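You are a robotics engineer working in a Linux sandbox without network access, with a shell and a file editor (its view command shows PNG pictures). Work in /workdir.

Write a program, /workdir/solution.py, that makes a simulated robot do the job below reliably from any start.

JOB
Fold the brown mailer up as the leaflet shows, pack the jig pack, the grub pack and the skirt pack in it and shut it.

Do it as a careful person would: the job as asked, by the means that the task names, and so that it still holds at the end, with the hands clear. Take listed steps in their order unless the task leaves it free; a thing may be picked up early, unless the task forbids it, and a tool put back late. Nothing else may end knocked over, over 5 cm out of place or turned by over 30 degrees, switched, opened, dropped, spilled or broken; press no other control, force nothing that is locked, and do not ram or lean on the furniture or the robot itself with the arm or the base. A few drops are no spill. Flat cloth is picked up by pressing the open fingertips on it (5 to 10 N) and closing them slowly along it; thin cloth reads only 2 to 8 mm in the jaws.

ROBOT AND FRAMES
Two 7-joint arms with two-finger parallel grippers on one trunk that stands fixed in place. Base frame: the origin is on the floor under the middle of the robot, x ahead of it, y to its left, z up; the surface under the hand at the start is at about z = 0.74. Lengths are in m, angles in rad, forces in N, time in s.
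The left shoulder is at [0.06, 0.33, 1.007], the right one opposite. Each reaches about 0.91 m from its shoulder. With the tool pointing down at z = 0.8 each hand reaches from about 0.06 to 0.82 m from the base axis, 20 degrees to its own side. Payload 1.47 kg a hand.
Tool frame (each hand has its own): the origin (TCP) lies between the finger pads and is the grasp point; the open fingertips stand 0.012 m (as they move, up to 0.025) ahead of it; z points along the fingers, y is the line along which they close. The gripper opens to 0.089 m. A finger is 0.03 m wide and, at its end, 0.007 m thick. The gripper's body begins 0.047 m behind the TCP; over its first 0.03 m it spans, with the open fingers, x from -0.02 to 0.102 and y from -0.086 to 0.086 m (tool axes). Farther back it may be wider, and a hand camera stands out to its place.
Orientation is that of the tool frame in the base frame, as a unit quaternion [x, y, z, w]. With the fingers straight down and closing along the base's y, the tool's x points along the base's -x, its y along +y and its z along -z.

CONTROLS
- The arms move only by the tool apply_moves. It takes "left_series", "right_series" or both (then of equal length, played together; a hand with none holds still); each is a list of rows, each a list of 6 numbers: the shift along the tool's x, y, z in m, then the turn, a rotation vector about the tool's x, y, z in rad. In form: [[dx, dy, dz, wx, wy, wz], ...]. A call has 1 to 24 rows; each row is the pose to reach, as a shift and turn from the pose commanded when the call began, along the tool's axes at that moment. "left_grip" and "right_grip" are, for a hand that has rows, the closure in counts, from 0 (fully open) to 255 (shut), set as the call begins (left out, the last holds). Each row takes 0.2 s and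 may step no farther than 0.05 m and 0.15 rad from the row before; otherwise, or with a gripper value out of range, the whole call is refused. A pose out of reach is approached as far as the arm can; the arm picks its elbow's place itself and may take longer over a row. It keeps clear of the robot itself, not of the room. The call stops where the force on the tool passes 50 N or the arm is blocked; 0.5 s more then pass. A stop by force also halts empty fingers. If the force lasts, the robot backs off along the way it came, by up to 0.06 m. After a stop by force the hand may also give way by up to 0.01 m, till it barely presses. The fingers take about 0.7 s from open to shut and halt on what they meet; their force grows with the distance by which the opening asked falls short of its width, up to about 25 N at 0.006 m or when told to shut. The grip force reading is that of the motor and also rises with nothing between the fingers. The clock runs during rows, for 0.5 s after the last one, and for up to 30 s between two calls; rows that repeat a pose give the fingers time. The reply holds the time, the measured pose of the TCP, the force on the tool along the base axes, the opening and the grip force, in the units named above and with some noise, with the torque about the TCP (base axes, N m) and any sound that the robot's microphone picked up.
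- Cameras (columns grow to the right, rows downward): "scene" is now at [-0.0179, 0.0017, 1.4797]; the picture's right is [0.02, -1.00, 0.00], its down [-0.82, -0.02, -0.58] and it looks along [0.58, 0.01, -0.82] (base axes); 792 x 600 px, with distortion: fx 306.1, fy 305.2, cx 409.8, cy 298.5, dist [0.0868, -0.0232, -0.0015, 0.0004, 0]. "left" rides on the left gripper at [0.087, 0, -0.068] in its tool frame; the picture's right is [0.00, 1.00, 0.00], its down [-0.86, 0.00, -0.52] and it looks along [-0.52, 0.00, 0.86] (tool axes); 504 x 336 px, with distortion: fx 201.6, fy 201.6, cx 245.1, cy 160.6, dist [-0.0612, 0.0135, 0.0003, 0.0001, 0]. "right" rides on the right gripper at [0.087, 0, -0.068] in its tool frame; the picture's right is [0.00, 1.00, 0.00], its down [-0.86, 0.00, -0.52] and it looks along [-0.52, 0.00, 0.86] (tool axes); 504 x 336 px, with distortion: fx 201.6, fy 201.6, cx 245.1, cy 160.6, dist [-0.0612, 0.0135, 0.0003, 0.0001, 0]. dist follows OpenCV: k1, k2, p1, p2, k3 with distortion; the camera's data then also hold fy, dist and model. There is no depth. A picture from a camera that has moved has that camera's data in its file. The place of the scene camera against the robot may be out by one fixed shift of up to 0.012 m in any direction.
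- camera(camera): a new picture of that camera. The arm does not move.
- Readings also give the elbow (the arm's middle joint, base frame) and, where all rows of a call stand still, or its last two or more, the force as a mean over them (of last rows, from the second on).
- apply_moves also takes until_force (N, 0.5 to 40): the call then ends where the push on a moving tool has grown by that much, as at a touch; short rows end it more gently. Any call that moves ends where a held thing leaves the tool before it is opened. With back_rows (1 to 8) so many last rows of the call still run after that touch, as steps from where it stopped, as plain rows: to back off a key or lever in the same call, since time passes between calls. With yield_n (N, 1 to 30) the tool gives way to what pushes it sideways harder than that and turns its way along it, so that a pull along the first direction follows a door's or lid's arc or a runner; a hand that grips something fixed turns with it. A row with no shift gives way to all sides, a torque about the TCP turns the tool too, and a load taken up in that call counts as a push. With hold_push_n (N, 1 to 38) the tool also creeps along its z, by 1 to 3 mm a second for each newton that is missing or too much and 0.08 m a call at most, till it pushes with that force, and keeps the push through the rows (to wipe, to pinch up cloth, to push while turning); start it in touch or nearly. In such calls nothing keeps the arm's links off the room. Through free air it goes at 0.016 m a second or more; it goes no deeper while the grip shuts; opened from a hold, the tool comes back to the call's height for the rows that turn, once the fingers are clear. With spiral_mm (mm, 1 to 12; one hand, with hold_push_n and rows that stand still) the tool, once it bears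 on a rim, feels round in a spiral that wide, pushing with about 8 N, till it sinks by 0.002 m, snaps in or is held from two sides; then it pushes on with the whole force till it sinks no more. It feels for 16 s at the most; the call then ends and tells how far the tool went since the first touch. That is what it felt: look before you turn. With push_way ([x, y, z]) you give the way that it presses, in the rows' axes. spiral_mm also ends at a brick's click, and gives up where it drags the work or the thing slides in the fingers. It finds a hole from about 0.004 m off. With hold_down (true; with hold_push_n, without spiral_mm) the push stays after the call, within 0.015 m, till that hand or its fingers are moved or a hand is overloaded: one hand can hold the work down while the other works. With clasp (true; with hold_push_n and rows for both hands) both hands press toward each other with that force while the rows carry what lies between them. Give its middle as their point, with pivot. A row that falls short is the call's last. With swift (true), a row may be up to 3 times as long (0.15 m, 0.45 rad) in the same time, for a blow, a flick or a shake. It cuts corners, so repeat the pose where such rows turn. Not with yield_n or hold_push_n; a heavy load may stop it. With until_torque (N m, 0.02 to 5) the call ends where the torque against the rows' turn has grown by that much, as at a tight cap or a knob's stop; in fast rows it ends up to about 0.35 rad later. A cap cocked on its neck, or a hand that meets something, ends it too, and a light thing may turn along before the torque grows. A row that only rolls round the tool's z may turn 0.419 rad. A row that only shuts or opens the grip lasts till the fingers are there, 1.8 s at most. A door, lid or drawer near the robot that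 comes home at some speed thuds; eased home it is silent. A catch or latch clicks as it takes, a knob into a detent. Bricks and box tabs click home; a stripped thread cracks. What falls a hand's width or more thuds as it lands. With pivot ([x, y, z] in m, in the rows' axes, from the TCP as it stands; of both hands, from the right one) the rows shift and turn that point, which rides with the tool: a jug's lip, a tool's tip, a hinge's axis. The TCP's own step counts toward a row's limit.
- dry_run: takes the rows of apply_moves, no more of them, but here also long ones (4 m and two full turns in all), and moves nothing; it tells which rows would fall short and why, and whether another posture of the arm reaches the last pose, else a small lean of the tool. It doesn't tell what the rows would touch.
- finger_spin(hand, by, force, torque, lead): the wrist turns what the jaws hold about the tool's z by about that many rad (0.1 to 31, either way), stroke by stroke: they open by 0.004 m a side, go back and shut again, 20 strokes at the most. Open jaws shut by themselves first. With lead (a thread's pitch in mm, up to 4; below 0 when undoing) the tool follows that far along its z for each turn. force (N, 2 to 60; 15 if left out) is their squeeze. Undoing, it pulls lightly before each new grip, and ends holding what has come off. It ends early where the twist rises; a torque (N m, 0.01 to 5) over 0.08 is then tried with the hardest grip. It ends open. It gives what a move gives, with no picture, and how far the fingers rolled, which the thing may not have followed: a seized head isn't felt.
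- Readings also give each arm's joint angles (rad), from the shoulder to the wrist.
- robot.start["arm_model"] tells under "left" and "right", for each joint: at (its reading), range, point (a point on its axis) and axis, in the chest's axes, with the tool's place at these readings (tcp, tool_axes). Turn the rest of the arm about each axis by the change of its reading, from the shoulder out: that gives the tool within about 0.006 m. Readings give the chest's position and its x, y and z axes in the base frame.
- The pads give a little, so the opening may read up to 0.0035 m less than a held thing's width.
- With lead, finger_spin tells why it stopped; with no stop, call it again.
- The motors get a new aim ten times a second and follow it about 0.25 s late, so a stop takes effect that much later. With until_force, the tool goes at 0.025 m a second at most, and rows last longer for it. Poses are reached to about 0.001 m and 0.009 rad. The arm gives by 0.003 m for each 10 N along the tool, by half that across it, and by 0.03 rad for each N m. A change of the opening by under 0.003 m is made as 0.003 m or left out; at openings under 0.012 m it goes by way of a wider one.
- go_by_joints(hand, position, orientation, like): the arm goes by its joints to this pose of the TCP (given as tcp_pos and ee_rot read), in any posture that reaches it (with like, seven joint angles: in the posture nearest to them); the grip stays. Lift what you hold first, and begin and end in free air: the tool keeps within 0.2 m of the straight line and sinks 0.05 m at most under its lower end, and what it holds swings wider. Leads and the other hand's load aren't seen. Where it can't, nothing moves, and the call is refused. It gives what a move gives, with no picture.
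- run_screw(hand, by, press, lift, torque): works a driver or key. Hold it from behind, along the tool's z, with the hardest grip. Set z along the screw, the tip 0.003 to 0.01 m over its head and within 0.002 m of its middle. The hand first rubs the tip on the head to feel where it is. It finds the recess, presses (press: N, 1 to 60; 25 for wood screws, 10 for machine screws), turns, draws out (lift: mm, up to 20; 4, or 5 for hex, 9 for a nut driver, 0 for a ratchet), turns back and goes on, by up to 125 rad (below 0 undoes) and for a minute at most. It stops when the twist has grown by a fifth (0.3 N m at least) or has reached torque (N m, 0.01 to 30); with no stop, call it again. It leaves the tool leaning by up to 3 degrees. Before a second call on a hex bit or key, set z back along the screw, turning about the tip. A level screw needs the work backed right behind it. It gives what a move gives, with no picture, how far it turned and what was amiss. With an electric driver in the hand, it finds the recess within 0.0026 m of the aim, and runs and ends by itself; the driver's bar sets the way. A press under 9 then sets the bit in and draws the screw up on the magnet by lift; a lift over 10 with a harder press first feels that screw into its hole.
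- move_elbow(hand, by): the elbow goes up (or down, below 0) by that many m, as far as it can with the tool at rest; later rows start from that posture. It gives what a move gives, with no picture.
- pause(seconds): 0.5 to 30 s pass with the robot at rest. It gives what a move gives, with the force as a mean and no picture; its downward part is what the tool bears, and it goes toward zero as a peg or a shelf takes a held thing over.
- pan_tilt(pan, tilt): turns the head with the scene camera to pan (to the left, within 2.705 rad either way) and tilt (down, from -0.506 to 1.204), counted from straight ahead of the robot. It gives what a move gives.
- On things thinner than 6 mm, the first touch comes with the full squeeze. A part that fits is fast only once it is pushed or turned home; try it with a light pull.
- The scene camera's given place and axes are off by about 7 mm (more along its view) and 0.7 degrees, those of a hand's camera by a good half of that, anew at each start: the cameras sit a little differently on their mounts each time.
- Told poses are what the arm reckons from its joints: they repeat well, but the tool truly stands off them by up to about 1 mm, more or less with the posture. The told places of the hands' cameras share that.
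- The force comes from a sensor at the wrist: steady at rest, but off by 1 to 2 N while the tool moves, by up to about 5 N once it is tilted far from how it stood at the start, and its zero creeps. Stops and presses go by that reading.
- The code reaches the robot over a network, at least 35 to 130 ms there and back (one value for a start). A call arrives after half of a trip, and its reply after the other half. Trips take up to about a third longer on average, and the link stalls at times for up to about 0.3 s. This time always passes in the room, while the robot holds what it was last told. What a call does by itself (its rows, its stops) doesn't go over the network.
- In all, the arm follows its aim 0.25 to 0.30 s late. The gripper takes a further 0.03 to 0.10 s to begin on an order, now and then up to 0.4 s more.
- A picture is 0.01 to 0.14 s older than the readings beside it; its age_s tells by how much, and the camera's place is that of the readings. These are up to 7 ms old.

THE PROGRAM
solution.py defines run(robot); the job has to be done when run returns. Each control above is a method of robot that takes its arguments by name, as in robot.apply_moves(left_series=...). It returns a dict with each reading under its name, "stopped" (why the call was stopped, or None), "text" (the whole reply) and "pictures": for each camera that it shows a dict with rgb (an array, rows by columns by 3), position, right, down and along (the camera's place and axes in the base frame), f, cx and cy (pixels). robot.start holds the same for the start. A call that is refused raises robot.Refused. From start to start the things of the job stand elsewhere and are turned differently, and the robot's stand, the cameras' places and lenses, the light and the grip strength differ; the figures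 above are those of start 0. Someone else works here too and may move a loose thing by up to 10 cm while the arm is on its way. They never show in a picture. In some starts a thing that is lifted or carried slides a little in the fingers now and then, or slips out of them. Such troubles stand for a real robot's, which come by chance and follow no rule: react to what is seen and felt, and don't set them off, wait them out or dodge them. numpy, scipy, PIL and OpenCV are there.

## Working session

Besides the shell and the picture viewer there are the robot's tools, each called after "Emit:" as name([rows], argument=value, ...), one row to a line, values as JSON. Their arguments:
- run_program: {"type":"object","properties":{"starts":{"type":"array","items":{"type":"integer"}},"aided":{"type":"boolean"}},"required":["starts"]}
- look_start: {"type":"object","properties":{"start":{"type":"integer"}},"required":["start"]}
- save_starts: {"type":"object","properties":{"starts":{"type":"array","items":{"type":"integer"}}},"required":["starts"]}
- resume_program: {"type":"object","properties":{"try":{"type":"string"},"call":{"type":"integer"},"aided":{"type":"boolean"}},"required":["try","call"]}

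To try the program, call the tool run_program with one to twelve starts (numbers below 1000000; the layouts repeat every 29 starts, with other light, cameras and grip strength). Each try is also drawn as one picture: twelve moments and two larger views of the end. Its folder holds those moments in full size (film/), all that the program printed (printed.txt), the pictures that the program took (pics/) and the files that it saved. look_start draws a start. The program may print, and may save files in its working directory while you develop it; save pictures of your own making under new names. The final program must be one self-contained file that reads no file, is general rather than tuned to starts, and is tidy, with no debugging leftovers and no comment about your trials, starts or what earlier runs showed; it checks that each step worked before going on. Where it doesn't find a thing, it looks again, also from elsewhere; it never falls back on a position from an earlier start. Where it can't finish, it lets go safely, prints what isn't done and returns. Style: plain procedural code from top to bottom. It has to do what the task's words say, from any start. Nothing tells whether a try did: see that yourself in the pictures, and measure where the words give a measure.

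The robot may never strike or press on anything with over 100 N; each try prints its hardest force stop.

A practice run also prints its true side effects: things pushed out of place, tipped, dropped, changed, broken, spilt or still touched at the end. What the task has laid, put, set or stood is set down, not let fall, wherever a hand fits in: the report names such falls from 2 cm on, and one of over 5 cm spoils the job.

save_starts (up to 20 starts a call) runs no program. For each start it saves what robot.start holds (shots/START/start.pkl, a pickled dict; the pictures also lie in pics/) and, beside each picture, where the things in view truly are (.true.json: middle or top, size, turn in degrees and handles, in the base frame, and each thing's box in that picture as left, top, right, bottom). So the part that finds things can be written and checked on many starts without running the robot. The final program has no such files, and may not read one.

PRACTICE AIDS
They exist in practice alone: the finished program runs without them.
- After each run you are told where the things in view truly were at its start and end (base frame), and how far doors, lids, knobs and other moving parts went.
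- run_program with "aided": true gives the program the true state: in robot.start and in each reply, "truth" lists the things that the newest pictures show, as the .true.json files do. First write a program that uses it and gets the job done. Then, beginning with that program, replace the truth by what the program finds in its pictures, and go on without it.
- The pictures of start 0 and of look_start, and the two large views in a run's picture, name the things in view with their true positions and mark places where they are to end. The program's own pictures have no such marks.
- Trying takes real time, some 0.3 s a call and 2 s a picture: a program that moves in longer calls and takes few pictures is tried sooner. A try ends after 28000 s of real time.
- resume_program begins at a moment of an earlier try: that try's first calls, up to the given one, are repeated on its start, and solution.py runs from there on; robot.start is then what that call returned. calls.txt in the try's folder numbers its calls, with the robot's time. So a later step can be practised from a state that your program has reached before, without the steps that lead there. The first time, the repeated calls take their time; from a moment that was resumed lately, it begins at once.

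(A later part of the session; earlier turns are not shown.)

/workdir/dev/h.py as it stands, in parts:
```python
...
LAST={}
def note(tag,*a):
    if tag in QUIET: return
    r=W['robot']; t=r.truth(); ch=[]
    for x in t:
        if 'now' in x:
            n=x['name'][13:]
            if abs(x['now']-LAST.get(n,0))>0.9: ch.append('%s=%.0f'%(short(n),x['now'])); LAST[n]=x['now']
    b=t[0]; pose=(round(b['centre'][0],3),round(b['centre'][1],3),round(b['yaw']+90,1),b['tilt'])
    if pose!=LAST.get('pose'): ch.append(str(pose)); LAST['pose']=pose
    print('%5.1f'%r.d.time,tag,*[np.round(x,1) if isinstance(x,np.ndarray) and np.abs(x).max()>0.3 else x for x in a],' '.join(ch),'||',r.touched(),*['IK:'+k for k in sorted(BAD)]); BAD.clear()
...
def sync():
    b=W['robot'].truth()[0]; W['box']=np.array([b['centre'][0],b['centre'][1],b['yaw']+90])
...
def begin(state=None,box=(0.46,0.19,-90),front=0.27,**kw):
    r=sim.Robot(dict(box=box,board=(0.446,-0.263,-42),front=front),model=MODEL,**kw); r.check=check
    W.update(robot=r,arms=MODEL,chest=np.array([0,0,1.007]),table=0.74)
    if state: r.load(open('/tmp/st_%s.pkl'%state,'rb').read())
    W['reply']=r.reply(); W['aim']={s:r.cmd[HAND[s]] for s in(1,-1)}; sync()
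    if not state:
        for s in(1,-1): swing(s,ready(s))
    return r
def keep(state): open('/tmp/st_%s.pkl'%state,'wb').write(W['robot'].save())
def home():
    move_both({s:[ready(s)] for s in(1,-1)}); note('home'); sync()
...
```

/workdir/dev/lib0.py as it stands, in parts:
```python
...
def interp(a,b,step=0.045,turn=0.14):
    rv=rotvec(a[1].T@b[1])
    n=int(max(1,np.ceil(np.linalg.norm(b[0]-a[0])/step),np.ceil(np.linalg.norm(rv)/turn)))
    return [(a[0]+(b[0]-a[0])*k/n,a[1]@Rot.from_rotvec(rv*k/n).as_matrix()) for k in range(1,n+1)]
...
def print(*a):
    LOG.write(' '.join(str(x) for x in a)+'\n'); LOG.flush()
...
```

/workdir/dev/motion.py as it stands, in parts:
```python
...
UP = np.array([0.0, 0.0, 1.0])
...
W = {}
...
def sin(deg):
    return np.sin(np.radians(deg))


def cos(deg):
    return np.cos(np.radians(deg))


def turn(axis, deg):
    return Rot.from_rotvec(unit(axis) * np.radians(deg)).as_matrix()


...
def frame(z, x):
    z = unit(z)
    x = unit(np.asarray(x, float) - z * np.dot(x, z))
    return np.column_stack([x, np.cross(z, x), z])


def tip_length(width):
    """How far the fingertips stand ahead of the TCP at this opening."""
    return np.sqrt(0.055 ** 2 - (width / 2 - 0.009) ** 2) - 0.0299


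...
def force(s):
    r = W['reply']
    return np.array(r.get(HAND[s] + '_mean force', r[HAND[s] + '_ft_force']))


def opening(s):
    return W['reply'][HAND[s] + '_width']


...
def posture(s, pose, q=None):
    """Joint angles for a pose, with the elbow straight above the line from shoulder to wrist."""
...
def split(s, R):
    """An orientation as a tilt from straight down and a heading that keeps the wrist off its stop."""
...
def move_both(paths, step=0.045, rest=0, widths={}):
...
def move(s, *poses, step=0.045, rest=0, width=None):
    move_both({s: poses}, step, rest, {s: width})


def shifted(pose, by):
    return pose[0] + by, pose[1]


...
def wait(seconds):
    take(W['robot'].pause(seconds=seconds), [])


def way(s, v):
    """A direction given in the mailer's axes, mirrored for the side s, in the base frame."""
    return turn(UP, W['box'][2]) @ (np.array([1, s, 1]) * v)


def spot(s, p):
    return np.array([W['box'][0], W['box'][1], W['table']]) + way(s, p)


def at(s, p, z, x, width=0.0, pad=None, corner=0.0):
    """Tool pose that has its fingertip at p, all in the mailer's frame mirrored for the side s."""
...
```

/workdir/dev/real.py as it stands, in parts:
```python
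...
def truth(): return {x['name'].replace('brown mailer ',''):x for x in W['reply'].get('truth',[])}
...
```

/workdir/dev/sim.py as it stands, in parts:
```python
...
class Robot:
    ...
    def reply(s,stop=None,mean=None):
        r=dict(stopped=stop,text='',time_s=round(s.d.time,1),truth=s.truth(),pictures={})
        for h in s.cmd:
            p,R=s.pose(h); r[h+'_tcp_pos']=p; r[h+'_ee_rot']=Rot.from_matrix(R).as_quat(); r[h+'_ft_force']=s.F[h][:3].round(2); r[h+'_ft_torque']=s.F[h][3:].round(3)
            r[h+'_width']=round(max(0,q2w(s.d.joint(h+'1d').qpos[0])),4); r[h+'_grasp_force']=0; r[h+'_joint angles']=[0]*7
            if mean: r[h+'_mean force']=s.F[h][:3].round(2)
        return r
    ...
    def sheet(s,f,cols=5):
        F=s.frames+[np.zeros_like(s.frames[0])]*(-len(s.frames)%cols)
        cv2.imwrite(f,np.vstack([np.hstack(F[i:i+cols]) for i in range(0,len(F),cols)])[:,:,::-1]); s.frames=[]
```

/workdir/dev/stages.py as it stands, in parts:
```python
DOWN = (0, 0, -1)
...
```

View /tmp/s.png

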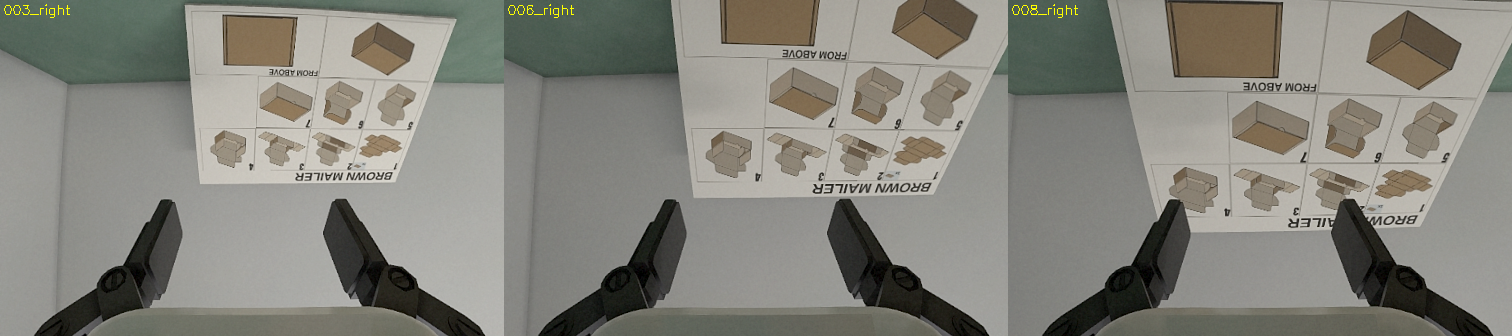

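```bash
cd /workdir; cat >> dev/stages.py <<'E'


LID_HINGE = np.array([0.0665, 0, 0.074])


def on_lid(lid):
    """Axes of the lid when shut by this angle: away from its inner face, sideways, along it."""
    return turn((0, -1, 0), lid) @ np.diag([-1.0, 1, 1])


def both(pose_of):
    return {s: pose_of(s) for s in (1, -1)}


def fold_wings(peak=112):
    def pinch(s, w, back=0.0):
        out = np.array([-sin(w), cos(w), 0])
        z = -sin(28) * out - cos(28) * UP
        return at(s, LID_HINGE + (0, 0.097, 0.089) + 0.037 * out - back * z, z, -out)

    move_both(both(lambda s: [pinch(s, 0, 0.14)]), widths={1: 0.06, -1: 0.06})
    move_both(both(lambda s: [pinch(s, 0, 0.04), pinch(s, 0)]), rest=1)
    move_both(both(lambda s: [pinch(s, 0)]), rest=4, widths={1: 0, -1: 0})
    note('wings gripped', opening(1), opening(-1), force(1), force(-1))
    move_both(both(lambda s: [pinch(s, w) for w in np.linspace(0, peak, 15)]), rest=5)
    note('wings in', force(1), force(-1))
    move_both(both(lambda s: [pinch(s, w) for w in np.linspace(peak, 62, 8)]))
    move_both(both(lambda s: [pinch(s, 62)]), rest=2, widths={1: 0.03, -1: 0.03})
    move_both(both(lambda s: [pinch(s, 62, 0.06), shifted(pinch(s, 62, 0.1), way(s, (0, 0.06, 0)))]))
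    note('wings')


def fold_flap(s=1, peak=112):
    def pinch(a, back=0.0, sink=0.0):
        along = on_lid(a)[:, 2]
        z = -sin(38) * along - (0, cos(38), 0)
        return at(s, LID_HINGE + (0, 0.066, 0.130 - sink) + 0.04 * along - back * z, z, along)

    move(s, pinch(0, 0.08), width=0.07)
    move(s, pinch(0), rest=1)
    move(s, pinch(0), width=0, rest=4)
    note('flap gripped', opening(s), force(s))
    move(s, *[pinch(a, 0, 0.005) for a in np.linspace(0, peak, 15)], rest=5)
    note('flap in', force(s))
    move(s, *[pinch(a, 0, 0.002) for a in np.linspace(peak, 65, 7)], pinch(60))
    move(s, pinch(60), width=0.03, rest=2)
    move(s, pinch(60, 0.08), shifted(pinch(60, 0.1), 0.05 * UP))
    note('flap')


def wings_in(goal=58):
    def finger(s, lid, gap=0.0, sink=0.0):
        out, side, along = on_lid(lid).T
        z = -cos(25) * side - sin(25) * along
        return at(s, LID_HINGE + (0.092 - sink) * along + 0.011 * out + (0.1015 + gap) * side, z, -out)

    move_both(both(lambda s: [shifted(finger(s, 0, 0.09), 0.05 * UP), finger(s, 0, 0.05)]), widths={1: 0, -1: 0}, rest=2)
    zero = both(force)
    gap = -0.003
    move_both(both(lambda s: [finger(s, 0, gap)]), step=0.008, rest=2)
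    for _ in range(5):
        push = np.mean([(force(s) - zero[s]) @ way(s, (0, 1, 0)) for s in zero])
        note('clasp', gap, force(1) - zero[1], force(-1) - zero[-1])
        if push > 10:
            break
        gap -= 0.00025 * (13 - push)
        move_both(both(lambda s: [finger(s, 0, gap)]), rest=2)
    for lids in ((0, 5, 10, 15, 20), (26, 32, 38), np.linspace(44, goal, 4)):
        move_both(both(lambda s: [finger(s, lid, gap, 0.003) for lid in lids]), step=0.008, rest=2)
        note('lid', lids[-1], force(1) - zero[1], force(-1) - zero[-1])
    move_both(both(lambda s: [finger(s, goal - 8, gap), finger(s, goal - 16, gap), finger(s, goal - 16, 0.01), finger(s, goal - 16, 0.06)]), step=0.01)
    note('wings inside')


def tuck_in(s=-1):
    def guide(lid, flap, clear=0.0):
        inward, side, along = on_lid(lid + flap).T
        p = LID_HINGE + 0.13 * on_lid(lid)[:, 2] + np.interp(lid, [55, 68], [0.042, 0.028]) * along - (0.0015 + clear) * inward + 0.05 * side
        return at(s, p, (np.interp(lid + flap, [90, 135, 180], [-0.15, 0.2, 0.5]), -0.5, -0.87), (1, 0, 0), corner=0.015)

    def presser(lid, clear=0.0):
        inward, side, along = on_lid(lid).T
        p = LID_HINGE + 0.103 * along - (0.004 + clear) * inward + 0.035 * side
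        return at(-s, p, (np.interp(lid, [40, 90], [-0.2, 0.05]), -0.45, -0.89), (1, 0, 0), corner=-0.015)

    move_both({s: [shifted(guide(38, 55, 0.05), 0.03 * UP + way(s, (0, 0.08, 0))), guide(38, 55, 0.04)],
               -s: [shifted(presser(38, 0.03), 0.05 * UP + way(-s, (0, 0.08, 0))), presser(38, 0.03)]})
    for part in (((38, 55), (42, 68), (46, 82)), ((50, 96), (52, 108), (54, 114)), ((58, 114), (62, 112)), ((66, 108), (70, 105))):
        move_both({s: [guide(lid, flap) for lid, flap in part], -s: [presser(lid) for lid, flap in part]}, step=0.008, rest=2)
        note('tuck', part[-1], force(s), force(-s))
    move(s, shifted(guide(70, 105), way(s, (-0.03, 0, 0.005))), shifted(guide(70, 105), way(s, (-0.05, 0.1, 0.08))))
    note('guide away')
    for lid in (80, 88, 92, 95, 98):
        move(-s, presser(lid), step=0.006, rest=2)
        note('shut', lid, force(-s))
    move(-s, presser(88), presser(80), shifted(presser(80), 0.12 * UP), step=0.02)
    note('shut')


def put_pack(centre, yaw, v, s=-1):
    """Pick a pack up across its width and lay it on the floor of the mailer, v left of the middle."""
    def gripping(R, middle):
        return middle + R @ (0.008, 0, 0.003) - tip_length(0.046) * frame(R @ (-0.12, 0, 1), R[:, 0])[:, 2], frame(R @ (-0.12, 0, 1), R[:, 0])

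    heading = min((yaw, yaw + 180), key=lambda a: abs((a - 110 + 180) % 360 - 180))
    pose = gripping(frame(DOWN, (cos(heading), sin(heading), 0)), np.array(centre))
    move(s, shifted(pose, 0.14 * UP), width=0.066)
    move(s, shifted(pose, 0.03 * UP), pose, rest=1)
    move(s, pose, width=0.042, rest=3)
    note('pack gripped', opening(s), force(s))
    lean = 16 * np.sign(v)
    R = frame(way(1, (0, sin(lean), -cos(lean))), way(1, (-1, 0, 0)))
    down = gripping(R, spot(1, (0.008, v, 0.012 + 0.023 * abs(sin(lean)))))
    above = shifted(down, -0.11 * R[:, 2])
    move(s, shifted(pose, 0.04 * UP), shifted(pose, 0.15 * UP), shifted(above, 0.03 * UP + way(1, (-0.03, 0, 0))), above, step=0.035)
    note('pack over', opening(s), force(s))
    move(s, shifted(down, -0.02 * R[:, 2]), down, step=0.015, rest=2)
    note('pack down', opening(s), force(s))
    move(s, down, width=0.051, rest=2)
    move(s, shifted(down, -0.02 * R[:, 2]), above, shifted(above, 0.03 * UP + way(1, (-0.03, 0, 0))), step=0.025)
    note('pack')
E
python - <<'E'
s=open('/workdir/dev/h.py').read()
s=s.replace("    b=t[0]; pose","""    for x in t[1:4]:
        pose=(*np.round(np.array(x['centre'])-[*t[0]['centre'][:2],0.74],3).tolist(),round(x['yaw']),round(x['tilt']))
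        if abs(pose[1])<0.15 and pose!=LAST.get(x['name']): ch.append(x['name'][:3]+str(pose)); LAST[x['name']]=pose
    b=t[0]; pose""")
s+='''
def folded(r):
    A={}
    for n in r.names:
        if 'wing' in n or n in('lid','tuck flap'): continue
        A[n]=(90,{'outer':90,'top':85,'inner':118}.get([w for w in n.split() if w in('outer','top','inner')][0] if any(w in n for w in('outer','top','inner')) else 0,150))
    for n,(a,p) in A.items():
        i=r.names.index(n); r.d.qpos[r.qa[i]]=np.radians(a); r.peak[i]=p; r.extra[i]=0.057*p
    for n in('left','right'): r.d.eq_active[r.m.eq(n+' latch').id]=1
    r.wait(0.5); W['reply']=r.reply()
'''
open('/workdir/dev/h.py','w').write(s)
E
cat > /tmp/t.py <<'E'
exec(open('/workdir/dev/h.py').read())
r=begin(box=(0.5,0.15,-90)); folded(r); note('go'); r.flap=False
try:
    for k,v in ((1,0.056),(2,-0.056),(3,0)):
        x=r.truth()[k]; put_pack(x['centre'],x['yaw'],v)
    home(); keep('packed')
except Setback as e: note('SETBACK',e)
E
time python /tmp/t.py
```

```text
  5.7 go FW=90 BW=90 LFE=90 LBE=90 LOW=89 LWT=80 LIW=100 RFE=90 RBE=90 ROW=89 RWT=80 RIW=100 (0.5, 0.15, 0.0, 0.0) || 
 13.3 pack gripped 0.0458 [0.02 0.05 0.03]  || jig|R tip 4N
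 18.5 pack over 0.0458 [ 0.    0.   -0.29] jig(0.008, 0.026, 0.124, 0, 16) || jig|R tip 3N
 21.3 pack down 0.0458 [-0.    0.   -0.29] jig(0.008, 0.056, 0.018, 0, 16) || jig|R tip 3N
 24.5 pack jig(0.008, 0.058, 0.011, 0, 0) || jig|R tip 1N
 30.1 pack gripped 0.0458 [-0.02  0.01  0.03]  || grub|R tip 4N
 34.7 pack over 0.0458 [ 0.    0.   -0.29] gru(0.008, -0.026, 0.124, 0, 16) || grub|R tip 3N
 37.5 pack down 0.0458 [-0.   -0.   -0.29] gru(0.008, -0.056, 0.018, 0, 16) || grub|R tip 3N
 40.7 pack gru(0.008, -0.058, 0.011, 0, 0) || grub|R tip 1N
 45.9 pack gripped 0.0458 [-0.05 -0.02  0.03]  || R tip|skirt 4N
 50.1 pack over 0.0458 [ 0.    0.   -0.29] ski(0.008, 0.0, 0.122, 0, 0) || R tip|skirt 3N
 52.7 pack down 0.0458 [ 0.  -0.4  5. ] ski(0.008, 0.0, 0.015, 0, 0) || R tip|skirt 4N, jig|R rib 3N, grub|R rib 3N
 55.9 pack jig(0.008, 0.059, 0.011, -1, 0) gru(0.008, -0.059, 0.011, 1, 0) ski(0.008, 0.0, 0.011, 0, 0) || jig|R rib 3N, grub|R rib 3N, R tip|skirt 1N
 62.1 home FW=89 BW=89 || 
real	0m5.809s
user	0m5.877s
sys	0m0.048s
```

```bash
cd /workdir; sed -i 's/R @ (0.008, 0, 0.003)/R @ (0.008, 0, 0.001)/' dev/stages.py; cat > /tmp/t.py <<'E'
exec(open('/workdir/dev/h.py').read())
r=begin('packed'); note('go'); r.flap=False
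r.film=2.5; r.view=[dict(az=25,el=25,dist=0.7)]
try:
    fold_wings(); sync(); fold_flap(); sync(); keep('creased'); wings_in(); sync(); keep('wingsin'); tuck_in()
except Setback as e: note('SETBACK',e)
r.sheet('/tmp/s.png',6)
E
time python /tmp/t.py
```

```text
 62.1 go FW=89 BW=89 LFE=90 LBE=90 LOW=89 LWT=79 LIW=100 RFE=90 RBE=90 ROW=89 RWT=79 RIW=100 jig(0.008, 0.059, 0.011, -1, 0) gru(0.008, -0.059, 0.011, 1, 0) ski(0.008, 0.0, 0.011, 0, 0) (0.5, 0.15, 0.0, 0.0) || 
 68.9 wings gripped 0.0026 0.0026 [-0.   -0.04 -0.02] [-0.    0.04 -0.02] BW=90 || L lid wing|L tip 25N, R lid wing|R tip 25N
 73.5 wings in [-0.2  6.5 -0.3] [-0.1 -6.5 -0.5] BW=89 lid=3 LLW=108 RLW=109 jig(0.007, 0.059, 0.012, -1, 0) gru(0.007, -0.059, 0.012, 1, 0) ski(0.007, -0.0, 0.012, 0, 0) (0.504, 0.149, -0.1, 0.5) || L lid wing|L tip 38N, R lid wing|R tip 38N, L wrist|R wrist 21N, R camera|tuck flap ~6mm, L camera|tuck flap ~6mm
 78.3 wings BW=91 lid=0 LLW=57 RLW=58 jig(0.006, 0.059, 0.011, -1, 0) gru(0.006, -0.058, 0.011, 1, 0) ski(0.006, -0.001, 0.011, -1, 0) (0.501, 0.15, 0.0, 0.0) || L lid wing|L tip 35N, R lid wing|R tip 36N, L wrist|R wrist 16N, L camera|tuck flap ~3mm, R camera|tuck flap ~3mm
 83.5 flap gripped 0.0025 [ 0.3 -0.1  0.4] jig(0.004, 0.059, 0.011, -1, 0) gru(0.005, -0.058, 0.011, 0, 0) ski(0.005, -0.0, 0.011, -1, 0) || L tip|tuck flap 14N
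 88.1 flap in [-1.2  2.2 11.3] BW=86 lid=9 TF=108 gru(0.004, -0.058, 0.011, 0, 0) (0.504, 0.151, -0.4, 0.0) || L tip|tuck flap 15N, L body|L lid wing 4N, L elbow|L lid wing ~4mm, L lid wing|L link ~6mm IK:left j7 IK:left j7!
 92.9 flap BW=90 lid=0 TF=57 jig(0.005, 0.059, 0.011, -1, 0) gru(0.005, -0.057, 0.011, 0, 0) ski(0.006, 0.0, 0.011, -1, 0) (0.503, 0.15, -0.2, 0.0) || L tip|tuck flap 11N, L body|L lid wing 2N, L elbow|L lid wing ~3mm, L lid wing|L link ~5mm IK:left j7!
100.3 clasp -0.003 [-0.2  2.1  0.4] [-0.2 -2.   0.4] BW=89 LLW=89 RLW=89 || L lid wing|L tip 2N, R lid wing|R tip 2N IK:left j7 IK:left j7!
101.5 clasp -0.0057425074551779405 [-0.1  7.3 -0.1] [-0.3 -7.8  0.7]  || L lid wing|L tip 5N, R lid wing|R tip 5N
102.7 clasp -0.007107422946329087 [0.  9.2 0. ] [-0.4 -9.8  0.7] LLW=90 || L lid wing|L tip 7N, R lid wing|R tip 8N
103.9 clasp -0.007978495452660281 [1.3 9.4 0.7] [ -1.  -10.4   1.3]  || L lid wing|L tip 9N, R lid wing|R tip 10N
105.1 clasp -0.008758783110733848 [-0.3 12.8  0.4] [ -0.3 -12.5   0.2]  || L lid wing|L tip 11N, R lid wing|R tip 11N
107.9 lid 20 [-2.5 12.7  4. ] [  2.7 -11.2   3.9] BW=92 lid=15 || L lid wing|L tip 11N, R lid wing|R tip 11N
110.1 lid 38 [-2.  12.5  1.8] [  1.6 -11.5   3.5] lid=33 (0.504, 0.15, -0.2, 0.0) || L lid wing|L tip 11N, R lid wing|R tip 12N
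112.7 lid 58.0 [ 1.4 11.7  3.2] [ -1.2 -12.   -0.1] lid=53 (0.505, 0.15, -0.2, 0.0) || L lid wing|L tip 12N, R lid wing|R tip 12N
115.5 wings inside lid=30 LLW=87 RLW=87 (0.502, 0.15, -0.2, 0.0) || L lid wing|L tip 12N, R lid wing|R tip 12N
121.7 tuck (46, 82) [-0.7 -0.   1.9] [0. 0. 0.] lid=46 TF=81 LLW=88 RLW=88 || L tip|lid 2N, R tip|tuck flap 2N
123.9 tuck (54, 114) [-1.6 -0.2  2.5] [0. 0. 0.] lid=56 TF=92 jig(0.0, 0.059, 0.011, 2, 0) gru(0.005, -0.058, 0.011, 2, 0) ski(0.003, -0.001, 0.011, 1, 0) (0.515, 0.152, 2.6, 0.0) || R tip|tuck flap 3N, L tip|lid 2N IK:right j6~0
125.3 tuck (62, 112) [-2.1 -0.5  0.8] [1.9 0.4 1.1] FW=88 lid=62 TF=86 jig(-0.001, 0.059, 0.011, 2, 0) gru(0.005, -0.058, 0.011, 3, 0) ski(0.003, -0.001, 0.011, 2, 0) (0.516, 0.153, 3.4, 0.0) || R tip|tuck flap 3N, L tip|lid 2N
126.7 tuck (70, 105) [-1.8 -0.2  0.1] [1.9 0.1 1.8] lid=69 TF=75 jig(-0.001, 0.059, 0.011, 3, 0) gru(0.006, -0.058, 0.011, 4, 0) ski(0.003, -0.001, 0.011, 3, 0) (0.516, 0.154, 4.0, 0.0) || L tip|lid 3N, R tip|tuck flap 2N
128.1 guide away TF=57 || L tip|lid 2N, R tip|tuck flap 2N IK:right j6~0 IK:right reach
129.7 shut 80 [ 1.2 -0.3  1.9] lid=78 (0.516, 0.154, 4.1, 0.0) || L tip|lid 2N
131.3 shut 88 [ 1.2 -0.3  4.2] lid=84 TF=51 || L tip|lid 4N
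132.7 shut 92 [ 0.8 -0.1  8.7] FW=92 lid=87 RLW=89 || L tip|lid 9N
133.9 shut 95 [ 0.3  0.1 16.9] TF=48 || L tip|lid 17N
135.1 shut 98 [-0.5  0.2 25.6] TF=46 (0.516, 0.154, 4.1, 0.1) || L tip|lid 24N
137.3 shut lid=64 TF=57 (0.516, 0.154, 4.1, 0.0) || L tip|lid 24N
real	0m11.007s
user	0m11.123s
sys	0m0.088s
```

```bash
cd /workdir; python - <<'E'
s=open('dev/stages.py').read()
s=s.replace("def fold_wings(peak=112)","def fold_wings(peak=96)").replace("np.linspace(peak, 62, 8)","np.linspace(peak, 52, 7)").replace("pinch(s, 62","pinch(s, 52").replace("z = -sin(28) * out - cos(28) * UP","z = -sin(30) * out - cos(30) * UP")
s=s.replace("def fold_flap(s=1, peak=112)","def fold_flap(s=-1, peak=120)")
s=s.replace("p = LID_HINGE + 0.103 * along - (0.004 + clear) * inward + 0.035 * side","p = LID_HINGE + np.interp(lid, [70, 84], [0.055, 0.095]) * along - (0.003 + clear) * inward + 0.035 * side")
s=s.replace("np.interp(lid, [55, 68], [0.042, 0.028])","np.interp(lid, [55, 68], [0.046, 0.03])")
open('dev/stages.py','w').write(s)
E
time python /tmp/t.py
```

```text
 62.1 go FW=89 BW=89 LFE=90 LBE=90 LOW=89 LWT=79 LIW=100 RFE=90 RBE=90 ROW=89 RWT=79 RIW=100 jig(0.008, 0.059, 0.011, -1, 0) gru(0.008, -0.059, 0.011, 1, 0) ski(0.008, 0.0, 0.011, 0, 0) (0.5, 0.15, 0.0, 0.0) || 
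 68.9 wings gripped 0.0026 0.0026 [-0.14 -0.06 -0.29] [ 0.16 -0.07 -0.11] jig(0.009, 0.059, 0.011, -1, 0) gru(0.009, -0.059, 0.011, 1, 0) ski(0.009, 0.0, 0.011, 0, 0) (0.499, 0.15, 0.0, 0.0) || L lid wing|L tip 22N, R lid wing|R tip 22N
 73.5 wings in [ 0.2  1.9 -0.4] [ 0.1 -1.9 -0.3] LLW=96 RLW=96 jig(0.008, 0.059, 0.011, -1, 0) gru(0.008, -0.059, 0.011, 1, 0) ski(0.008, 0.0, 0.011, 0, 0) || L lid wing|L tip 16N, R lid wing|R tip 15N
 78.1 wings LLW=49 RLW=49 || L lid wing|L tip 11N, R lid wing|R tip 10N
 82.9 flap gripped 0.0025 [-0.4 -0.  -0.2] (0.499, 0.15, -0.1, 0.0) || R tip|tuck flap 9N
 90.9 flap in [-1.  -3.3  9. ] BW=91 lid=8 TF=111 LLW=48 LWT=81 LIW=98 RLW=44 RWT=81 RIW=98 jig(0.005, 0.057, 0.011, -1, 0) gru(0.007, -0.062, 0.011, 1, 0) ski(0.006, -0.003, 0.011, 0, 0) (0.516, 0.147, -0.5, 0.0) || R tip|tuck flap 20N, R body|R lid wing 1N IK:right j7 IK:right j7!
 96.9 flap lid=0 TF=60 LLW=49 LWT=79 LIW=100 RLW=49 RWT=79 RIW=100 jig(0.016, 0.047, 0.011, -5, 0) gru(0.017, -0.073, 0.011, 0, 0) ski(0.016, -0.014, 0.011, -2, 0) (0.501, 0.149, -0.1, 0.0) || R tip|tuck flap 17N, R body|R lid wing 0N IK:right j7!
104.3 clasp -0.003 [-0.2  3.2  0.6] [-0.2 -3.2  0.6] FW=88 BW=90 LLW=88 RLW=88 || L lid wing|L tip 3N, R lid wing|R tip 3N IK:right j7 IK:right j7!
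105.5 clasp -0.005438746872283181 [-0.1  6.6  0.3] [-0.1 -6.6  0.5] LLW=90 RLW=90 || L lid wing|L tip 5N, R lid wing|R tip 5N
106.7 clasp -0.007032505939876921 [ 0.1 12.3 -0.2] [ -0.3 -11.8  -0.4] jig(0.015, 0.047, 0.011, -5, 0) || L lid wing|L tip 10N, R lid wing|R tip 10N
109.5 lid 20 [ 0.1 11.1  1.7] [  0.1 -11.8   2.6] BW=92 lid=17 jig(0.015, 0.046, 0.011, -5, 0) (0.503, 0.149, -0.1, 0.0) || L lid wing|L tip 10N, R lid wing|R tip 11N
111.7 lid 38 [ 0.8 11.5  1.2] [  0.9 -11.4   0.9] lid=35 gru(0.016, -0.073, 0.011, 0, 0) || L lid wing|L tip 10N, R lid wing|R tip 10N
114.3 lid 58.0 [0.8 4.1 1.4] [ 0.1 -3.8  0.6] lid=55 jig(0.014, 0.046, 0.011, -5, 0) gru(0.015, -0.073, 0.011, 0, 0) ski(0.015, -0.014, 0.011, -2, 0) || L lid wing|L tip 10N, R lid wing|R tip 10N
117.1 wings inside lid=35 LLW=88 RLW=88 jig(0.013, 0.046, 0.011, -5, 0) ski(0.014, -0.014, 0.011, -2, 0) (0.5, 0.149, -0.1, 0.0) || L lid wing|L tip 10N, R lid wing|R tip 10N
123.1 tuck (46, 82) [-0.5  0.   1.6] [0. 0. 0.] lid=43 TF=86 (0.499, 0.149, 0.1, 0.0) || L tip|lid 4N, R tip|tuck flap 2N
125.3 tuck (54, 114) [-2.2 -0.3  2.2] [0.9 0.2 0.3] lid=50 TF=112 jig(0.012, 0.046, 0.011, -4, 0) gru(0.016, -0.073, 0.011, 1, 0) ski(0.014, -0.014, 0.011, -1, 0) (0.501, 0.149, 1.0, 0.0) || R tip|tuck flap 3N, L tip|lid 4N IK:right j6~0
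126.7 tuck (62, 112) [-2.8 -0.3 -0. ] [4.  0.2 5.3] lid=55 TF=109 || L tip|lid 7N, R tip|tuck flap 3N
128.1 tuck (70, 105) [-2.2 -0.1 -0.8] [4.1 0.2 7.6] lid=62 TF=104 LLW=88 RLW=88 || L tip|lid 9N, R tip|tuck flap 3N
129.5 guide away FW=83 TF=99 (0.501, 0.149, 1.1, 0.0) || L tip|lid 9N, R tip|tuck flap 2N IK:right j6~0 IK:right reach
131.7 shut 80 [3.  0.2 6.2] lid=68 jig(0.011, 0.047, 0.011, 0, 0) gru(0.022, -0.073, 0.011, 4, 0) ski(0.017, -0.013, 0.011, 2, 0) (0.475, 0.149, 4.8, 0.0) || L tip|lid 9N
133.3 shut 88 [2.7 0.2 5.8] lid=81 TF=96 jig(0.01, 0.047, 0.011, 1, 0) gru(0.025, -0.072, 0.011, 6, 0) ski(0.018, -0.013, 0.011, 4, 0) (0.466, 0.149, 6.1, 0.0) || L tip|lid 8N
134.7 shut 92 [1.2 0.  5.3] lid=88 TF=91 gru(0.024, -0.071, 0.011, 5, 0) || L tip|lid 8N
135.9 shut 95 [0.7 0.1 9.4] lid=91 TF=89 gru(0.024, -0.071, 0.011, 6, 0) || L tip|lid 10N
137.1 shut 98 [-0.1  0.4 18. ]  || L tip|lid 13N
139.3 shut  || L tip|lid 13N
real	0m13.177s
user	0m13.329s
sys	0m0.051s
```

```bash
cd /workdir; cat > /tmp/ik.py <<'E'
exec(open('/workdir/dev/h.py').read())
r=begin('packed')
for box in ((0.5,0.15,0),(0.46,0.08,0),(0.55,0.1,0)):
  W['box']=np.array(box)
  for s in(1,-1):
    for cam in(1,-1):
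        q=None; out=[]
        for a in (0,30,60,90,120):
            along=on_lid(a)[:,2]; z=-sin(38)*along-(0,cos(38),0)
            P=at(s,LID_HINGE+(0,0.066,0.13)+0.04*along,z,cam*along)
            q,e=posture(s,P,q)
            if a==0: q[[4,6]]=(q[[4,6]]+np.pi)%(2*np.pi)-np.pi
            out.append('%s h%.0f'%(np.degrees(q[[3,4,5,6]]).round(),np.degrees(split(s,P[1])[3])))
        print(box,s,cam,*out)
E
python /tmp/ik.py
```

```text
(0.5, 0.15, 0) 1 1 [ 108.   52.   79. -119.] h-90 [ 131.   69.   62. -155.] h-105 [ 146.   95.   61. -202.] h-121 [ 151.  110.   81. -247.] h-142 [ 141.  107.  105. -285.] h-170
(0.5, 0.15, 0) 1 -1 [108.  52.  79.  61.] h90 [131.  69.  62.  25.] h75 [146.  95.  61. -22.] h59 [151. 110.  81. -67.] h38 [ 141.  107.  105. -105.] h10
(0.5, 0.15, 0) -1 1 [ 101.   63.   53. -102.] h90 [ 118.   90.   28. -146.] h105 [ 126.  143.   30. -218.] h121 [ 137.  161.   62. -261.] h142 [ 134.  156.   95. -289.] h170
(0.5, 0.15, 0) -1 -1 [101.  63.  53.  78.] h-90 [118.  90.  28.  34.] h-75 [126. 143.  30. -38.] h-59 [137. 161.  62. -81.] h-38 [ 134.  156.   95. -109.] h-10
(0.46, 0.08, 0) 1 1 [ 119.   56.   72. -117.] h-90 [ 141.   75.   53. -153.] h-105 [ 154.  106.   52. -203.] h-121 [ 160.  122.   77. -251.] h-142 [ 151.  115.  106. -291.] h-170
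(0.46, 0.08, 0) 1 -1 [119.  56.  72.  63.] h90 [141.  75.  53.  27.] h75 [154. 106.  52. -23.] h59 [160. 122.  77. -71.] h38 [ 151.  115.  106. -111.] h10
(0.46, 0.08, 0) -1 1 [ 116.   64.   56. -108.] h90 [ 133.   89.   32. -149.] h105 [ 142.  137.   34. -216.] h121 [ 152.  155.   67. -260.] h142 [ 147.  148.  103. -291.] h170
(0.46, 0.08, 0) -1 -1 [116.  64.  56.  72.] h-90 [133.  89.  32.  31.] h-75 [142. 137.  34. -36.] h-59 [152. 155.  67. -80.] h-38 [ 147.  148.  103. -111.] h-10
(0.55, 0.1, 0) 1 1 [  98.   54.   76. -114.] h-90 [ 122.   72.   56. -152.] h-105 [ 137.  102.   55. -202.] h-121 [ 143.  120.   76. -247.] h-142 [ 134.  118.  102. -282.] h-170
(0.55, 0.1, 0) 1 -1 [98. 54. 76. 66.] h90 [122.  72.  56.  28.] h75 [137. 102.  55. -22.] h59 [143. 120.  76. -67.] h38 [ 134.  118.  102. -102.] h10
(0.55, 0.1, 0) -1 1 [  93.   60.   60. -103.] h90 [ 114.   84.   35. -145.] h105 [ 125.  130.   35. -210.] h121 [ 134.  150.   63. -256.] h142 [ 129.  147.   94. -285.] h170
(0.55, 0.1, 0) -1 -1 [93. 60. 60. 77.] h-90 [114.  84.  35.  35.] h-75 [125. 130.  35. -30.] h-59 [134. 150.  63. -76.] h-38 [ 129.  147.   94. -105.] h-10
```

```bash
cd /workdir; python - <<'E'
s=open('dev/stages.py').read()
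s=s.replace("def fold_flap(s=-1, peak=120)","def fold_flap(s=1, peak=122)").replace("0.04 * along - back * z, z, along)","0.04 * along - back * z, z, -along)")
s=s.replace("0.011 * out + (0.1015","0.007 * out + (0.1015")
i=s.index("def tuck_in"); j=s.index("def put_pack")
s=s[:i]+'''def tuck_in(s=1):
    def guide(lid, flap, clear=0.0):
        inward, side, along = on_lid(lid + flap).T
        p = LID_HINGE + 0.13 * on_lid(lid)[:, 2] + np.interp(lid, [55, 76], [0.046, 0.016]) * along - (0.0015 + clear) * inward + 0.05 * side
        return at(s, p, (np.interp(lid + flap, [90, 135, 180], [-0.15, 0.2, 0.5]), -0.5, -0.87), (1, 0, 0), corner=0.015)

    def presser(lid, clear=0.0):
        inward, side, along = on_lid(lid).T
        p = LID_HINGE + np.interp(lid, [62, 76], [0.06, 0.10]) * along - (0.001 + clear) * inward + 0.03 * side
        return at(-s, p, (np.interp(lid, [40, 90], [-0.2, 0.0]), -0.45, -0.89), (1, 0, 0), corner=-0.015)

    move_both({s: [shifted(guide(38, 55, 0.05), 0.03 * UP + way(s, (0, 0.08, 0))), guide(38, 55, 0.04)],
               -s: [shifted(presser(38, 0.03), 0.05 * UP + way(-s, (0, 0.08, 0))), presser(38, 0.03)]})
    for part in (((38, 55), (42, 68), (46, 82)), ((50, 96), (52, 108), (54, 115)), ((58, 115), (62, 113)), ((66, 110), (71, 106)), ((76, 102),)):
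        move_both({s: [guide(lid, flap) for lid, flap in part], -s: [presser(lid) for lid, flap in part]}, step=0.008, rest=2)
        note('tuck', part[-1], force(s), force(-s))
    move(s, shifted(guide(76, 102), way(s, (-0.03, 0, 0.008))), shifted(guide(76, 102), way(s, (-0.05, 0.1, 0.08))))
    note('guide away')
    for lid in (82, 88, 92, 95, 98):
        move(-s, presser(lid), step=0.006, rest=2)
        note('shut', lid, force(-s))
    move(-s, presser(88), presser(80), shifted(presser(80), 0.12 * UP), step=0.02)
    note('shut')


'''+s[j:]
open('dev/stages.py','w').write(s)
E
time python /tmp/t.py
```

```text
 62.1 go FW=89 BW=89 LFE=90 LBE=90 LOW=89 LWT=79 LIW=100 RFE=90 RBE=90 ROW=89 RWT=79 RIW=100 jig(0.008, 0.059, 0.011, -1, 0) gru(0.008, -0.059, 0.011, 1, 0) ski(0.008, 0.0, 0.011, 0, 0) (0.5, 0.15, 0.0, 0.0) || 
 68.9 wings gripped 0.0026 0.0026 [-0.14 -0.06 -0.29] [ 0.16 -0.07 -0.11] jig(0.009, 0.059, 0.011, -1, 0) gru(0.009, -0.059, 0.011, 1, 0) ski(0.009, 0.0, 0.011, 0, 0) (0.499, 0.15, 0.0, 0.0) || L lid wing|L tip 22N, R lid wing|R tip 22N
 73.5 wings in [ 0.2  1.9 -0.4] [ 0.1 -1.9 -0.3] LLW=96 RLW=96 jig(0.008, 0.059, 0.011, -1, 0) gru(0.008, -0.059, 0.011, 1, 0) ski(0.008, 0.0, 0.011, 0, 0) || L lid wing|L tip 16N, R lid wing|R tip 15N
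 78.1 wings LLW=49 RLW=49 || L lid wing|L tip 11N, R lid wing|R tip 10N
 85.1 flap gripped 0.0025 [ 0.4  0.4 -0.5] jig(0.006, 0.059, 0.011, -1, 0) gru(0.007, -0.059, 0.011, 0, 0) ski(0.007, 0.0, 0.011, 0, 0) (0.497, 0.15, 0.0, 0.0) || L tip|tuck flap 10N
 93.1 flap in [-0.7 -0.5  7.7] BW=86 lid=7 TF=119 LLW=40 (0.501, 0.151, -0.2, 0.0) || L tip|tuck flap 14N, L body|L lid wing 1N
 99.1 flap BW=90 lid=0 TF=64 LLW=49 jig(0.007, 0.061, 0.011, 0, 0) gru(0.008, -0.058, 0.011, 1, 0) ski(0.008, 0.002, 0.011, 0, 0) (0.498, 0.15, 0.1, 0.0) || L tip|tuck flap 12N, L body|L lid wing 1N
104.7 clasp -0.003 [-0.2  3.4  0.6] [-0.2 -3.4  0.6] BW=89 LLW=88 RLW=88 || L lid wing|L tip 4N, R lid wing|R tip 4N
105.9 clasp -0.005399999112963248 [0.  7.  0.4] [-0.  -6.9  0.2] LLW=90 RLW=90 || L lid wing|L tip 4N, R lid wing|R tip 4N
107.1 clasp -0.006921264835962147 [-0.  11.1 -1. ] [ -0.  -11.5   0. ] FW=88 jig(0.007, 0.06, 0.011, 0, 0) gru(0.007, -0.058, 0.011, 1, 0) || L lid wing|L tip 9N, R lid wing|R tip 10N
109.9 lid 20 [ 0.2 12.   2. ] [ -0.  -13.    2.6] BW=92 lid=15 (0.5, 0.15, 0.1, 0.0) || L lid wing|L tip 9N, R lid wing|R tip 9N
112.1 lid 38 [0.2 7.3 3.5] [-0.4 -4.3  0.6] lid=33 jig(0.006, 0.06, 0.011, 0, 0) ski(0.007, 0.001, 0.011, 0, 0) || L lid wing|L tip 9N, R lid wing|R tip 9N
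114.7 lid 58.0 [-1.5 12.2  2.8] [ -1.5 -11.8   2.4] lid=53 gru(0.006, -0.058, 0.011, 1, 0) || L lid wing|L tip 10N, R lid wing|R tip 10N
117.5 wings inside lid=34 LLW=87 RLW=87 jig(0.005, 0.059, 0.011, 0, 0) gru(0.005, -0.058, 0.011, 1, 0) ski(0.006, 0.001, 0.011, 0, 0) (0.497, 0.15, 0.1, 0.0) || L lid wing|L tip 9N, R lid wing|R tip 10N
123.5 tuck (46, 82) [-0.3 -0.   1.2] [ 0.2 -0.   0.9] lid=43 TF=85 gru(0.005, -0.058, 0.011, 0, 0) (0.496, 0.15, 0.0, 0.0) || lid|R tip 4N, L tip|tuck flap 2N
125.7 tuck (54, 115) [-2.3  0.2  1.9] [0.9 0.  1.5] lid=51 TF=115 LLW=88 RLW=88 jig(0.005, 0.059, 0.011, -1, 0) (0.497, 0.15, -0.1, 0.0) || lid|R tip 6N, L tip|tuck flap 3N
127.1 tuck (62, 113) [-2.8  0.1 -1.1] [ 4.5 -0.2  7.5] lid=56 TF=113 (0.497, 0.15, -0.2, 0.0) || lid|R tip 9N, L tip|tuck flap 3N
129.1 tuck (71, 106) [-3.   1.6 -1.1] [ 4.7 -2.1  5.9] lid=59 TF=120 jig(0.014, 0.058, 0.011, -8, 0) gru(-0.002, -0.059, 0.011, -7, 0) ski(0.007, -0.001, 0.011, -7, 0) (0.478, 0.148, -9.2, 0.0) || lid|R tip 9N, L tip|tuck flap 3N
130.7 tuck (76, 102) [-2.6  1.3 -2.2] [ 4.8 -1.9  7.9] lid=62 TF=127 jig(0.019, 0.057, 0.011, -12, 0) gru(-0.006, -0.059, 0.011, -12, 0) ski(0.008, -0.002, 0.011, -12, 0) (0.467, 0.147, -14.1, 0.0) || lid|R tip 11N, L tip|tuck flap 4N
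132.1 guide away FW=83 lid=64 TF=99 (0.467, 0.147, -14.2, 0.0) || lid|R tip 9N, L tip|tuck flap 4N IK:left j4
133.5 shut 82 [-0.2  0.4  5.5] lid=74 || lid|R tip 7N
134.9 shut 88 [-1.4  0.9  5.1] lid=84 TF=94 || lid|R tip 6N
136.3 shut 92 [-1.5  0.8  7.8] lid=89 TF=91 || lid|R tip 7N
137.5 shut 95 [-1.6  0.4 15. ] lid=91 TF=89 || lid|R tip 15N
138.7 shut 98 [-2.4  0.2 24. ]  || lid|R tip 23N
140.9 shut  || lid|R tip 22N
real	0m11.800s
user	0m11.964s
sys	0m0.036s
```

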